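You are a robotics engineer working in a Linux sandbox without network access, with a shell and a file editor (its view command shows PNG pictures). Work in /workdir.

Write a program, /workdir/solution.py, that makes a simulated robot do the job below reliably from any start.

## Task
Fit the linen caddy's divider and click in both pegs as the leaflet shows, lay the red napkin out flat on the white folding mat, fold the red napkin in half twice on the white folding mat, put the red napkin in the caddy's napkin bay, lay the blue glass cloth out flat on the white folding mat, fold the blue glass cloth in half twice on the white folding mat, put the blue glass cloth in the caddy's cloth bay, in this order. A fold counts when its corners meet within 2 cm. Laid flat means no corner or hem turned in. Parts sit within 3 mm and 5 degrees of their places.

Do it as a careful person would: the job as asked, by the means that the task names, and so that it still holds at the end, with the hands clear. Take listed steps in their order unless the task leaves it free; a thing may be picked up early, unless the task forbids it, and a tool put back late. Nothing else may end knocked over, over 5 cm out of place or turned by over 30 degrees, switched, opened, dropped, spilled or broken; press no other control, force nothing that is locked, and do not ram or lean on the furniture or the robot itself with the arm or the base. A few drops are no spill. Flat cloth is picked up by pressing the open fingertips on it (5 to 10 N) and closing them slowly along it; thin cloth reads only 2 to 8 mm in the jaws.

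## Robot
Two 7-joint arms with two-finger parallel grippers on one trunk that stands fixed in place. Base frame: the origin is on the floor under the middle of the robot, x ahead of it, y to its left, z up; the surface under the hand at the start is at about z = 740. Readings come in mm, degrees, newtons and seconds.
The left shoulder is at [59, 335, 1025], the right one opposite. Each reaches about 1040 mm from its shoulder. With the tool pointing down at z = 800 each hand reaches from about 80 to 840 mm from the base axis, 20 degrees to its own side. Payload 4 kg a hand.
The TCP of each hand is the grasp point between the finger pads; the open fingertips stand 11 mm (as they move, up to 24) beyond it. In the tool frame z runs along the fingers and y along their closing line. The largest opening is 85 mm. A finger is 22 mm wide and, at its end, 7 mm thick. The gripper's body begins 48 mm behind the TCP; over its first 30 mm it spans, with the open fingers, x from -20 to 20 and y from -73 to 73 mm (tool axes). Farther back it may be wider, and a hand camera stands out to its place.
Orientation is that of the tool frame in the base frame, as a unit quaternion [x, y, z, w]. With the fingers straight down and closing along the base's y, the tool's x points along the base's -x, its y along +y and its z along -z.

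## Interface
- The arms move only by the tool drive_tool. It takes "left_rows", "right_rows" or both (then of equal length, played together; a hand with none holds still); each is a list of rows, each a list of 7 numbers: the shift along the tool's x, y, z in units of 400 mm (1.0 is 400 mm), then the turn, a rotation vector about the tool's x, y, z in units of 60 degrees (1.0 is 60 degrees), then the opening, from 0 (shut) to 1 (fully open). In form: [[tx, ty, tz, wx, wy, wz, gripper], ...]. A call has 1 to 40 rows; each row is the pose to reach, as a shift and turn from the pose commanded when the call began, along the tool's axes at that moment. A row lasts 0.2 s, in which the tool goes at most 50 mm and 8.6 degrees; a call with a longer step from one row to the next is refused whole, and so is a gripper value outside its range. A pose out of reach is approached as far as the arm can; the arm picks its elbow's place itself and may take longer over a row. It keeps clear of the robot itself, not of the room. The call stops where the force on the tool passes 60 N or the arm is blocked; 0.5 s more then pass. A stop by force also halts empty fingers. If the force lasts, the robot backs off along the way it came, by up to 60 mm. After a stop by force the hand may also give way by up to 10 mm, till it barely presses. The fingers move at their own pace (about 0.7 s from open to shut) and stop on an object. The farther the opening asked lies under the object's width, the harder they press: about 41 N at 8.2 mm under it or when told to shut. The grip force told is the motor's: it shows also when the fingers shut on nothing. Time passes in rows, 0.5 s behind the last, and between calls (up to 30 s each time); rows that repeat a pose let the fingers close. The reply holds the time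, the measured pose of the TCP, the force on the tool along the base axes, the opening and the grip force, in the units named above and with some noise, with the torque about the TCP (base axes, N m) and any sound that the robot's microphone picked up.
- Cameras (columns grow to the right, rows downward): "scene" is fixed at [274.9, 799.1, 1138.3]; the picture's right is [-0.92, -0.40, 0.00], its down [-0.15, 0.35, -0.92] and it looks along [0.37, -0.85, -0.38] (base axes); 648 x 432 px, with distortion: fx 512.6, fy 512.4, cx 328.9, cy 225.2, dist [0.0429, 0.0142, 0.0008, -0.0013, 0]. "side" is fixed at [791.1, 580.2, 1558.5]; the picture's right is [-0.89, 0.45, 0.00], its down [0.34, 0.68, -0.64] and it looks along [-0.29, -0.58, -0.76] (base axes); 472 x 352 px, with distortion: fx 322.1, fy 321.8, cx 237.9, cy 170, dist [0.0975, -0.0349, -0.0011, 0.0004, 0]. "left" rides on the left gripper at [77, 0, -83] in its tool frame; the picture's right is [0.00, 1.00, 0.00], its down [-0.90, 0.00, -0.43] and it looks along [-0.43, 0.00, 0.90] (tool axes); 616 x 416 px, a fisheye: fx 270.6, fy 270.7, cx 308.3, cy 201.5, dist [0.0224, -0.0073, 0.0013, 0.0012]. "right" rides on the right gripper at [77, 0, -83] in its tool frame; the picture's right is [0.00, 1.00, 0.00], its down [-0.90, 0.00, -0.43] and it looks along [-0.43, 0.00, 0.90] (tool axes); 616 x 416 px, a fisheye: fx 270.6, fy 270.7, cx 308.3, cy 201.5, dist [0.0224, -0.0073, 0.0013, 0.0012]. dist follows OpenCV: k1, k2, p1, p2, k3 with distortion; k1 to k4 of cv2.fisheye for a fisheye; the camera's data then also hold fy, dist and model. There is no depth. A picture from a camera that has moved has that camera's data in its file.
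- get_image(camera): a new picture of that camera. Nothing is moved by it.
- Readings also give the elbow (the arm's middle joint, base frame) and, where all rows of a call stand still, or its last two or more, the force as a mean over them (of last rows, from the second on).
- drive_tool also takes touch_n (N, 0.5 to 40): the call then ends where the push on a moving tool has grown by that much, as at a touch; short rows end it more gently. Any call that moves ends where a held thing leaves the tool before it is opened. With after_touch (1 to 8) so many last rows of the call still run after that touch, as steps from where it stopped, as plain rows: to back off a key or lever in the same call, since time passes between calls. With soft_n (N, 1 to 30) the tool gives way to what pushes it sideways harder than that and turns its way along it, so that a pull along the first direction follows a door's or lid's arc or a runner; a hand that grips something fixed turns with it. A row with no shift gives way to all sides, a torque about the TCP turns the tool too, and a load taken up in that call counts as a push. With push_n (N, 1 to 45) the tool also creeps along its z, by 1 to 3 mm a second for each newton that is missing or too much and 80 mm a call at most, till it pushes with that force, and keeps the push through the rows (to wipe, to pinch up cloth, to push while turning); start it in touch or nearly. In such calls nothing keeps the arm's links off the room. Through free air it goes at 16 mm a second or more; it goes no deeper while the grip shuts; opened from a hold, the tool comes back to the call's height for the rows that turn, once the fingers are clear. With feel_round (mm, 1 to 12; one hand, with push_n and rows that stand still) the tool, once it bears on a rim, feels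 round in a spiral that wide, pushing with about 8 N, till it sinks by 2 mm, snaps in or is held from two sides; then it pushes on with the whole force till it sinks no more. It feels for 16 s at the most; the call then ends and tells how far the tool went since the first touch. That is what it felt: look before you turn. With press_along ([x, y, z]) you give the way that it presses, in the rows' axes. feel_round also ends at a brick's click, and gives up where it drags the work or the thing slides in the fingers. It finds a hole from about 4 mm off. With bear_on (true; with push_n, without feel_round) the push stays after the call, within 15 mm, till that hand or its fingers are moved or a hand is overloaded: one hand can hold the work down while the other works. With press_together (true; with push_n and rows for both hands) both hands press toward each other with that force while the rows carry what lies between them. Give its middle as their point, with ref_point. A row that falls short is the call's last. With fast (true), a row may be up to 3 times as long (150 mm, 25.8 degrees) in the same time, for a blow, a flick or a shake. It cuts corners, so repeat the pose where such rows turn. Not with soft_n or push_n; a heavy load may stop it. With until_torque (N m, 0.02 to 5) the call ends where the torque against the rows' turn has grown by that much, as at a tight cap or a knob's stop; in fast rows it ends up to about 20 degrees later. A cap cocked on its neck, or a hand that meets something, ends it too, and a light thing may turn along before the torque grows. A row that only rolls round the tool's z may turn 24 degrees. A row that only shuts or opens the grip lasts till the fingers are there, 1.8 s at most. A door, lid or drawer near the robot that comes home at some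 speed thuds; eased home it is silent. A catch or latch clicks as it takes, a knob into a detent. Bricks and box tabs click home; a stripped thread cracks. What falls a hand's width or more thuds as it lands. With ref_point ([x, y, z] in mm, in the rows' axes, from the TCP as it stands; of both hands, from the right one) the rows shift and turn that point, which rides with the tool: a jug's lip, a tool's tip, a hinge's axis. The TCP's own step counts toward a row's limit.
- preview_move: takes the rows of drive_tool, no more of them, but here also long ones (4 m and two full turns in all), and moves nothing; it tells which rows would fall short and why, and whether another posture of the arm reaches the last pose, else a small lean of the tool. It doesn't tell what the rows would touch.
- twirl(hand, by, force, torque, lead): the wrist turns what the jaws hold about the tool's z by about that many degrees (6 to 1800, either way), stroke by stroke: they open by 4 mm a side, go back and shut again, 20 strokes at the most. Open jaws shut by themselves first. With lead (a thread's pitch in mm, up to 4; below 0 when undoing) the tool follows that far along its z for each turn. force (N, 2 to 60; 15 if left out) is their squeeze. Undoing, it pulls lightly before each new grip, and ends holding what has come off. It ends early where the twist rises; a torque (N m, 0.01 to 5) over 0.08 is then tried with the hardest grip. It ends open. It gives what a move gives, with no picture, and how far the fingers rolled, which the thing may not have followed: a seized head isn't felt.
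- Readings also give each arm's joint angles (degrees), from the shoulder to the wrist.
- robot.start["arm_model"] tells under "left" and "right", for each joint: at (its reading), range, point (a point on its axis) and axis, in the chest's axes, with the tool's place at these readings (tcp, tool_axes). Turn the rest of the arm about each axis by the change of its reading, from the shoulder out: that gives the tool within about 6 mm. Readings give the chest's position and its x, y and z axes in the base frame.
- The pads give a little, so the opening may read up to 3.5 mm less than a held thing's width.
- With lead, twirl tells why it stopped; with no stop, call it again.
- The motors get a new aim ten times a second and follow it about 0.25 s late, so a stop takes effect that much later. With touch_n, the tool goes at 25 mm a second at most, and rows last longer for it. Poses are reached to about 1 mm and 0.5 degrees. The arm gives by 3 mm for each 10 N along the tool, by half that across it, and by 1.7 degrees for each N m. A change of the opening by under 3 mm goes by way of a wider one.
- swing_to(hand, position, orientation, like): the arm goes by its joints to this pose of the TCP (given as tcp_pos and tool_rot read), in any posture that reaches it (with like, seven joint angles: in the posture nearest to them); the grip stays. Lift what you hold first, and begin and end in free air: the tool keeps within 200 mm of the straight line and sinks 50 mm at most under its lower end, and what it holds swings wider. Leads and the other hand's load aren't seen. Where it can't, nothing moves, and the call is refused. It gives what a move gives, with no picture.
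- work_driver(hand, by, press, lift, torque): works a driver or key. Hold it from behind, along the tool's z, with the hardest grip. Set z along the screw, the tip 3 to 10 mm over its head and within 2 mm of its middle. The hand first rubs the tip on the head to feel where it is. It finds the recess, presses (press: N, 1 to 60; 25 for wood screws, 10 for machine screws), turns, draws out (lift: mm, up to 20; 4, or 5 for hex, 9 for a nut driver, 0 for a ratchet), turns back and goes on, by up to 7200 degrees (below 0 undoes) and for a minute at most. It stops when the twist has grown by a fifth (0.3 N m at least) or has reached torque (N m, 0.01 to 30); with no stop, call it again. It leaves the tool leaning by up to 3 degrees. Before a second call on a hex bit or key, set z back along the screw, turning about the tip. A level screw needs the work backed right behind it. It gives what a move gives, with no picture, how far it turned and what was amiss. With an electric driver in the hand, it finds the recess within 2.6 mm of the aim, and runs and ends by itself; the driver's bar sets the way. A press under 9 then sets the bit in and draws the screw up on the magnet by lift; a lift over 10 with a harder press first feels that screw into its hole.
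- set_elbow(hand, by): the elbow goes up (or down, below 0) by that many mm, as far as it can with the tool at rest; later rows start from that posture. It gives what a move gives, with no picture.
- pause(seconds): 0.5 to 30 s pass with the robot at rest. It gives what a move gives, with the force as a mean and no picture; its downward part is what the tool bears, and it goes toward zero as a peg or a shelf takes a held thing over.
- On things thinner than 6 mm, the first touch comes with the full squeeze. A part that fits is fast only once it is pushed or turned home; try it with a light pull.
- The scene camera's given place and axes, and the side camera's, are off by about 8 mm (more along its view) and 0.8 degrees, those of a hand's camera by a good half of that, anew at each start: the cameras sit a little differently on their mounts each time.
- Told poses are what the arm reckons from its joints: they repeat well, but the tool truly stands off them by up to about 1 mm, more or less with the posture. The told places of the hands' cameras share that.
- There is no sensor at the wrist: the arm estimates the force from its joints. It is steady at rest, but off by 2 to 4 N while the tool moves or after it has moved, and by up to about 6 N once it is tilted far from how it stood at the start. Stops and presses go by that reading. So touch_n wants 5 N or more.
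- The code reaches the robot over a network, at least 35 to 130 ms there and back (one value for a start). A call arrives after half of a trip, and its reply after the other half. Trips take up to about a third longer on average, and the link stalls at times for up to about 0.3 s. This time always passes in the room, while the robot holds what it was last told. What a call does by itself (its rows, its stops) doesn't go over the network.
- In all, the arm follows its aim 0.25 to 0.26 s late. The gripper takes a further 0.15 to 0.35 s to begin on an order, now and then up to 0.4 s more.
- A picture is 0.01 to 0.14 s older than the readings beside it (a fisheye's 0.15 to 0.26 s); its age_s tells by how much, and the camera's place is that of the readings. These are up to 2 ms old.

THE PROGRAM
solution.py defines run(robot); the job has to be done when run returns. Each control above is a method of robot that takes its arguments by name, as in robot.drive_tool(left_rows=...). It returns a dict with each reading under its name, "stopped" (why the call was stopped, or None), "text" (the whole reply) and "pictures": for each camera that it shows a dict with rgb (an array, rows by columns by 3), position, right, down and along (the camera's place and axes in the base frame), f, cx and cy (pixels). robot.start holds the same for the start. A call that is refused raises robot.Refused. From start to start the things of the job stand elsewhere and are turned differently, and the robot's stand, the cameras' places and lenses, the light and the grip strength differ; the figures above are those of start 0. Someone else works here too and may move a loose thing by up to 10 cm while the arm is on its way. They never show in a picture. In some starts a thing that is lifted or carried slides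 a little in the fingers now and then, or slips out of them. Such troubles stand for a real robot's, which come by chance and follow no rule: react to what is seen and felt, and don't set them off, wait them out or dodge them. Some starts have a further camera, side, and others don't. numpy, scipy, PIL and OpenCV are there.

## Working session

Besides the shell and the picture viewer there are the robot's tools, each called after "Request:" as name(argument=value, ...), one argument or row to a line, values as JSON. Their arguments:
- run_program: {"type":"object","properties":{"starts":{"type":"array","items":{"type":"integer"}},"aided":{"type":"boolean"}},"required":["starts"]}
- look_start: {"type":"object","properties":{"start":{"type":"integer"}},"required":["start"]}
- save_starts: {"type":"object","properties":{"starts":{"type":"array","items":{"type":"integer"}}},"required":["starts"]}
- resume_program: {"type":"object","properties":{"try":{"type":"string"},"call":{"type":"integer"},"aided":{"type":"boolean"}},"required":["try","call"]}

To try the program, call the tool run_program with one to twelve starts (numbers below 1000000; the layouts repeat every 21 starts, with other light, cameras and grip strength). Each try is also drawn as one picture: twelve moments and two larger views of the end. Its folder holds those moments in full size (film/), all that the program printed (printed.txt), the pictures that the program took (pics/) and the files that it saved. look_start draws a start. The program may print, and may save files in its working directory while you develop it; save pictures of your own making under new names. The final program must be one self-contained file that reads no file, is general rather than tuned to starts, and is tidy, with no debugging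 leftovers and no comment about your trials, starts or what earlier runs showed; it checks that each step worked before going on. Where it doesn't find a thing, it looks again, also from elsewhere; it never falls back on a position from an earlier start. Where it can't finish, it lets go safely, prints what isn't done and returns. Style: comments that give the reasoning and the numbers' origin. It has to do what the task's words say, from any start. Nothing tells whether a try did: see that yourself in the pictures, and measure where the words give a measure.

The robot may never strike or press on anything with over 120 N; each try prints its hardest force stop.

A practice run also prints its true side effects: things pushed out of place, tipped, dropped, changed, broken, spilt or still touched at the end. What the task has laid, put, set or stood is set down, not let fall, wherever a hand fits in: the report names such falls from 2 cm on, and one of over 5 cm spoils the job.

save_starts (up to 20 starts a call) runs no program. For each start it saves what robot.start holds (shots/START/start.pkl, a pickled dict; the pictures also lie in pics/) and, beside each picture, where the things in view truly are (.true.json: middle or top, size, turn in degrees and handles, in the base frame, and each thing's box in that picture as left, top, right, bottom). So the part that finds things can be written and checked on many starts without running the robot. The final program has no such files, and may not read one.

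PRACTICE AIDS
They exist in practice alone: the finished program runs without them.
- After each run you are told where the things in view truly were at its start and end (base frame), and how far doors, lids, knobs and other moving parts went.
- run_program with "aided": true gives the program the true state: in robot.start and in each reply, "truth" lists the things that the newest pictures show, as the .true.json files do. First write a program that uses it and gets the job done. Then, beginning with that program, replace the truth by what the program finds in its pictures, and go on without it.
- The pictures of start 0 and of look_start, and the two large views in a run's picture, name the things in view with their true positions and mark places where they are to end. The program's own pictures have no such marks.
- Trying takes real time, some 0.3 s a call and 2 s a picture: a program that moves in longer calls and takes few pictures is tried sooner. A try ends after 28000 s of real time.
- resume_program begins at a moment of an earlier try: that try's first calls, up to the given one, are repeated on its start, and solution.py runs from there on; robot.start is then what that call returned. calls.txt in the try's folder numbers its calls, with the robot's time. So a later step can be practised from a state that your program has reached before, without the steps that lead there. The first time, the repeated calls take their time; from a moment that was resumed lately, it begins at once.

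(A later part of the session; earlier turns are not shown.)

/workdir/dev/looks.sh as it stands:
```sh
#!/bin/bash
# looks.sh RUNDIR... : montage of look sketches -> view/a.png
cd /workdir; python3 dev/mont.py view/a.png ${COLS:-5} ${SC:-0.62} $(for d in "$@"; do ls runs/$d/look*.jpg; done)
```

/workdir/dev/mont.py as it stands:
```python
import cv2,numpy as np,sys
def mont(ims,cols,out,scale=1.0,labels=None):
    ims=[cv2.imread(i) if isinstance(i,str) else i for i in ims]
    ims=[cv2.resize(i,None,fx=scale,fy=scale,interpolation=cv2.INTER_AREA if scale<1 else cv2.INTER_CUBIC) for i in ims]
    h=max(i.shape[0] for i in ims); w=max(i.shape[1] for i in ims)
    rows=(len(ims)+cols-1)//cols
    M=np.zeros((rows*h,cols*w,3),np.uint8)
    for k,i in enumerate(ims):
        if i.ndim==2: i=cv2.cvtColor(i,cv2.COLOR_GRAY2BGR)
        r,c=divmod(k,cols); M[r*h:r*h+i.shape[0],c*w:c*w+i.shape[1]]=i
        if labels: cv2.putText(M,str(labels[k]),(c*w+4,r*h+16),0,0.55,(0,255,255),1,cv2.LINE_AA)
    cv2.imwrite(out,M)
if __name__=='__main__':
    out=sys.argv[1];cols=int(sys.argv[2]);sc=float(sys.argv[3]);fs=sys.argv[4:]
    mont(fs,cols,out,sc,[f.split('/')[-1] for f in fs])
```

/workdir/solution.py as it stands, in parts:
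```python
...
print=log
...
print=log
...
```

View /workdir/view/a.png

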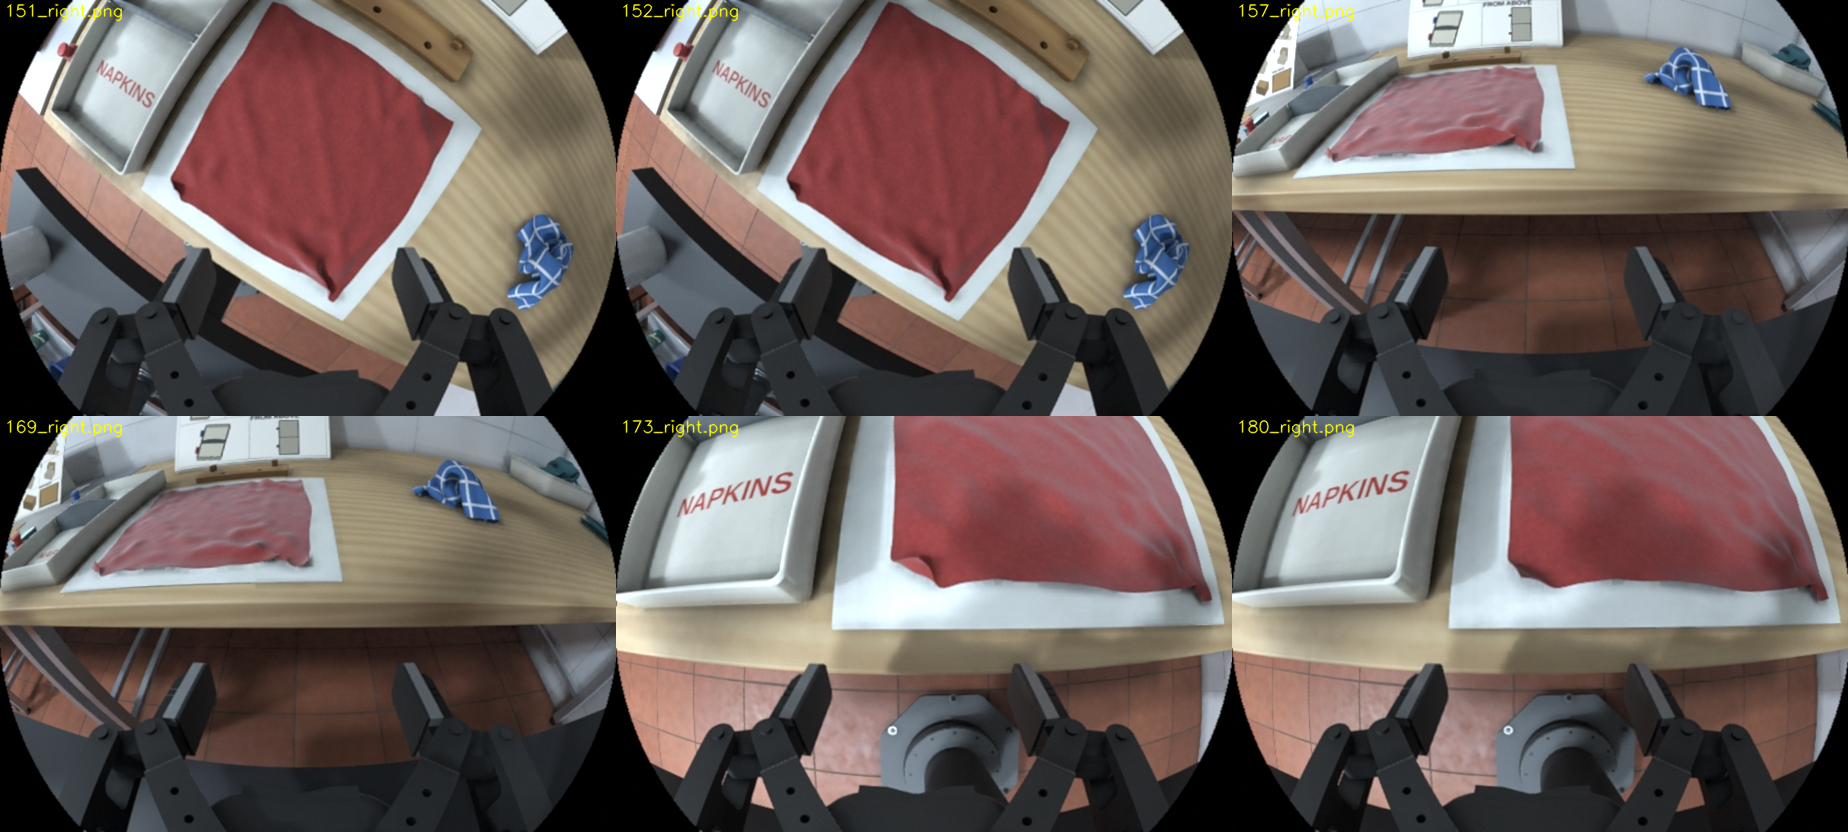

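```bash
cd /workdir; python3 -c "
import pickle,numpy as np
s=pickle.load(open('shots/0/start.pkl','rb'))
for h in ('left','right'):
    m=s['arm_model'][h]; print(h,m['range']); print(np.round(m['point']).tolist(), np.round(m['axis'],2).tolist(), m['at'])
"; grep -l preview_move runs/*/solution.py | head; grep -h -i "preview" runs/*/printed.txt runs/*/log.txt | head -5 | cut -c1-600; grep -h SHORT runs/*/log.txt | sed -E 's/row [0-9]+//g; s/short by.*//' | sort | uniq -c | sort -rn
```

```text
left [[-175.0, 175.0], [-126.0, 126.0], [-175.0, 175.0], [2.0, 145.0], [-175.0, 175.0], [-117.0, 117.0], [-175.0, 175.0]]
[[60.0, 330.0, -128.0], [59.0, 335.0, 0.0], [172.0, 354.0, 176.0], [283.0, 362.0, 356.0], [438.0, 227.0, 318.0], [519.0, 162.0, 298.0], [518.0, 161.0, 131.0]] [[0.0, 0.0, -1.0], [-0.11, 0.99, 0.0], [0.54, 0.06, 0.84], [0.52, 0.76, -0.39], [0.76, -0.62, -0.19], [0.63, 0.78, -0.0], [-0.0, -0.0, -1.0]] [-6.19, 32.96, -45.7, 77.57, 23.28, 78.97, 140.86]
right [[-175.0, 175.0], [-126.0, 126.0], [-175.0, 175.0], [2.0, 145.0], [-175.0, 175.0], [-117.0, 117.0], [-175.0, 175.0]]
[[60.0, -330.0, -128.0], [65.0, -327.0, 0.0], [132.0, -430.0, 171.0], [191.0, -531.0, 346.0], [350.0, -396.0, 352.0], [433.0, -330.0, 354.0], [433.0, -329.0, 186.0]] [[0.0, 0.0, 1.0], [-0.86, -0.51, 0.0], [-0.3, 0.5, -0.81], [-0.52, 0.63, 0.58], [-0.78, -0.63, -0.01], [-0.63, 0.78, -0.0], [-0.0, -0.0, 1.0]] [120.53, -35.6, 82.8, 94.22, 35.29, 90.66, 141.08]
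      9 SHORT [' (: the arm would meet the other arm; 
      8 SHORT [' (: joint 4 at its end (1 is at the shoulder); 
      4 SHORT [' (: joint 1 at its end (1 is at the shoulder); 
      2 SHORT [" (: the arm would meet the robot's body; 
      1 SHORT [' (: joint 4, 7 at its end (1 is at the shoulder); 
      1 SHORT [' (: joint 1, 7 at its end (1 is at the shoulder); 
```

```bash
cd /workdir; COLS=6 SC=0.6 dev/looks.sh runs/029_start2/../029_start2 ; python3 dev/mont.py view/a.png 6 0.6 $(for s in 1 2 5 11; do ls runs/029_start$s/look0[1-6].jpg; done)
```

```text
ls: cannot access 'runs/runs/029_start2/../029_start2/look*.jpg': No such file or directory
Traceback (most recent call last):
  File "/workdir/dev/mont.py", line 15, in <module>
    mont(fs,cols,out,sc,[f.split('/')[-1] for f in fs])
    ~~~~^^^^^^^^^^^^^^^^^^^^^^^^^^^^^^^^^^^^^^^^^^^^^^^
  File "/workdir/dev/mont.py", line 5, in mont
    h=max(i.shape[0] for i in ims); w=max(i.shape[1] for i in ims)
ValueError: max() iterable argument is empty
```

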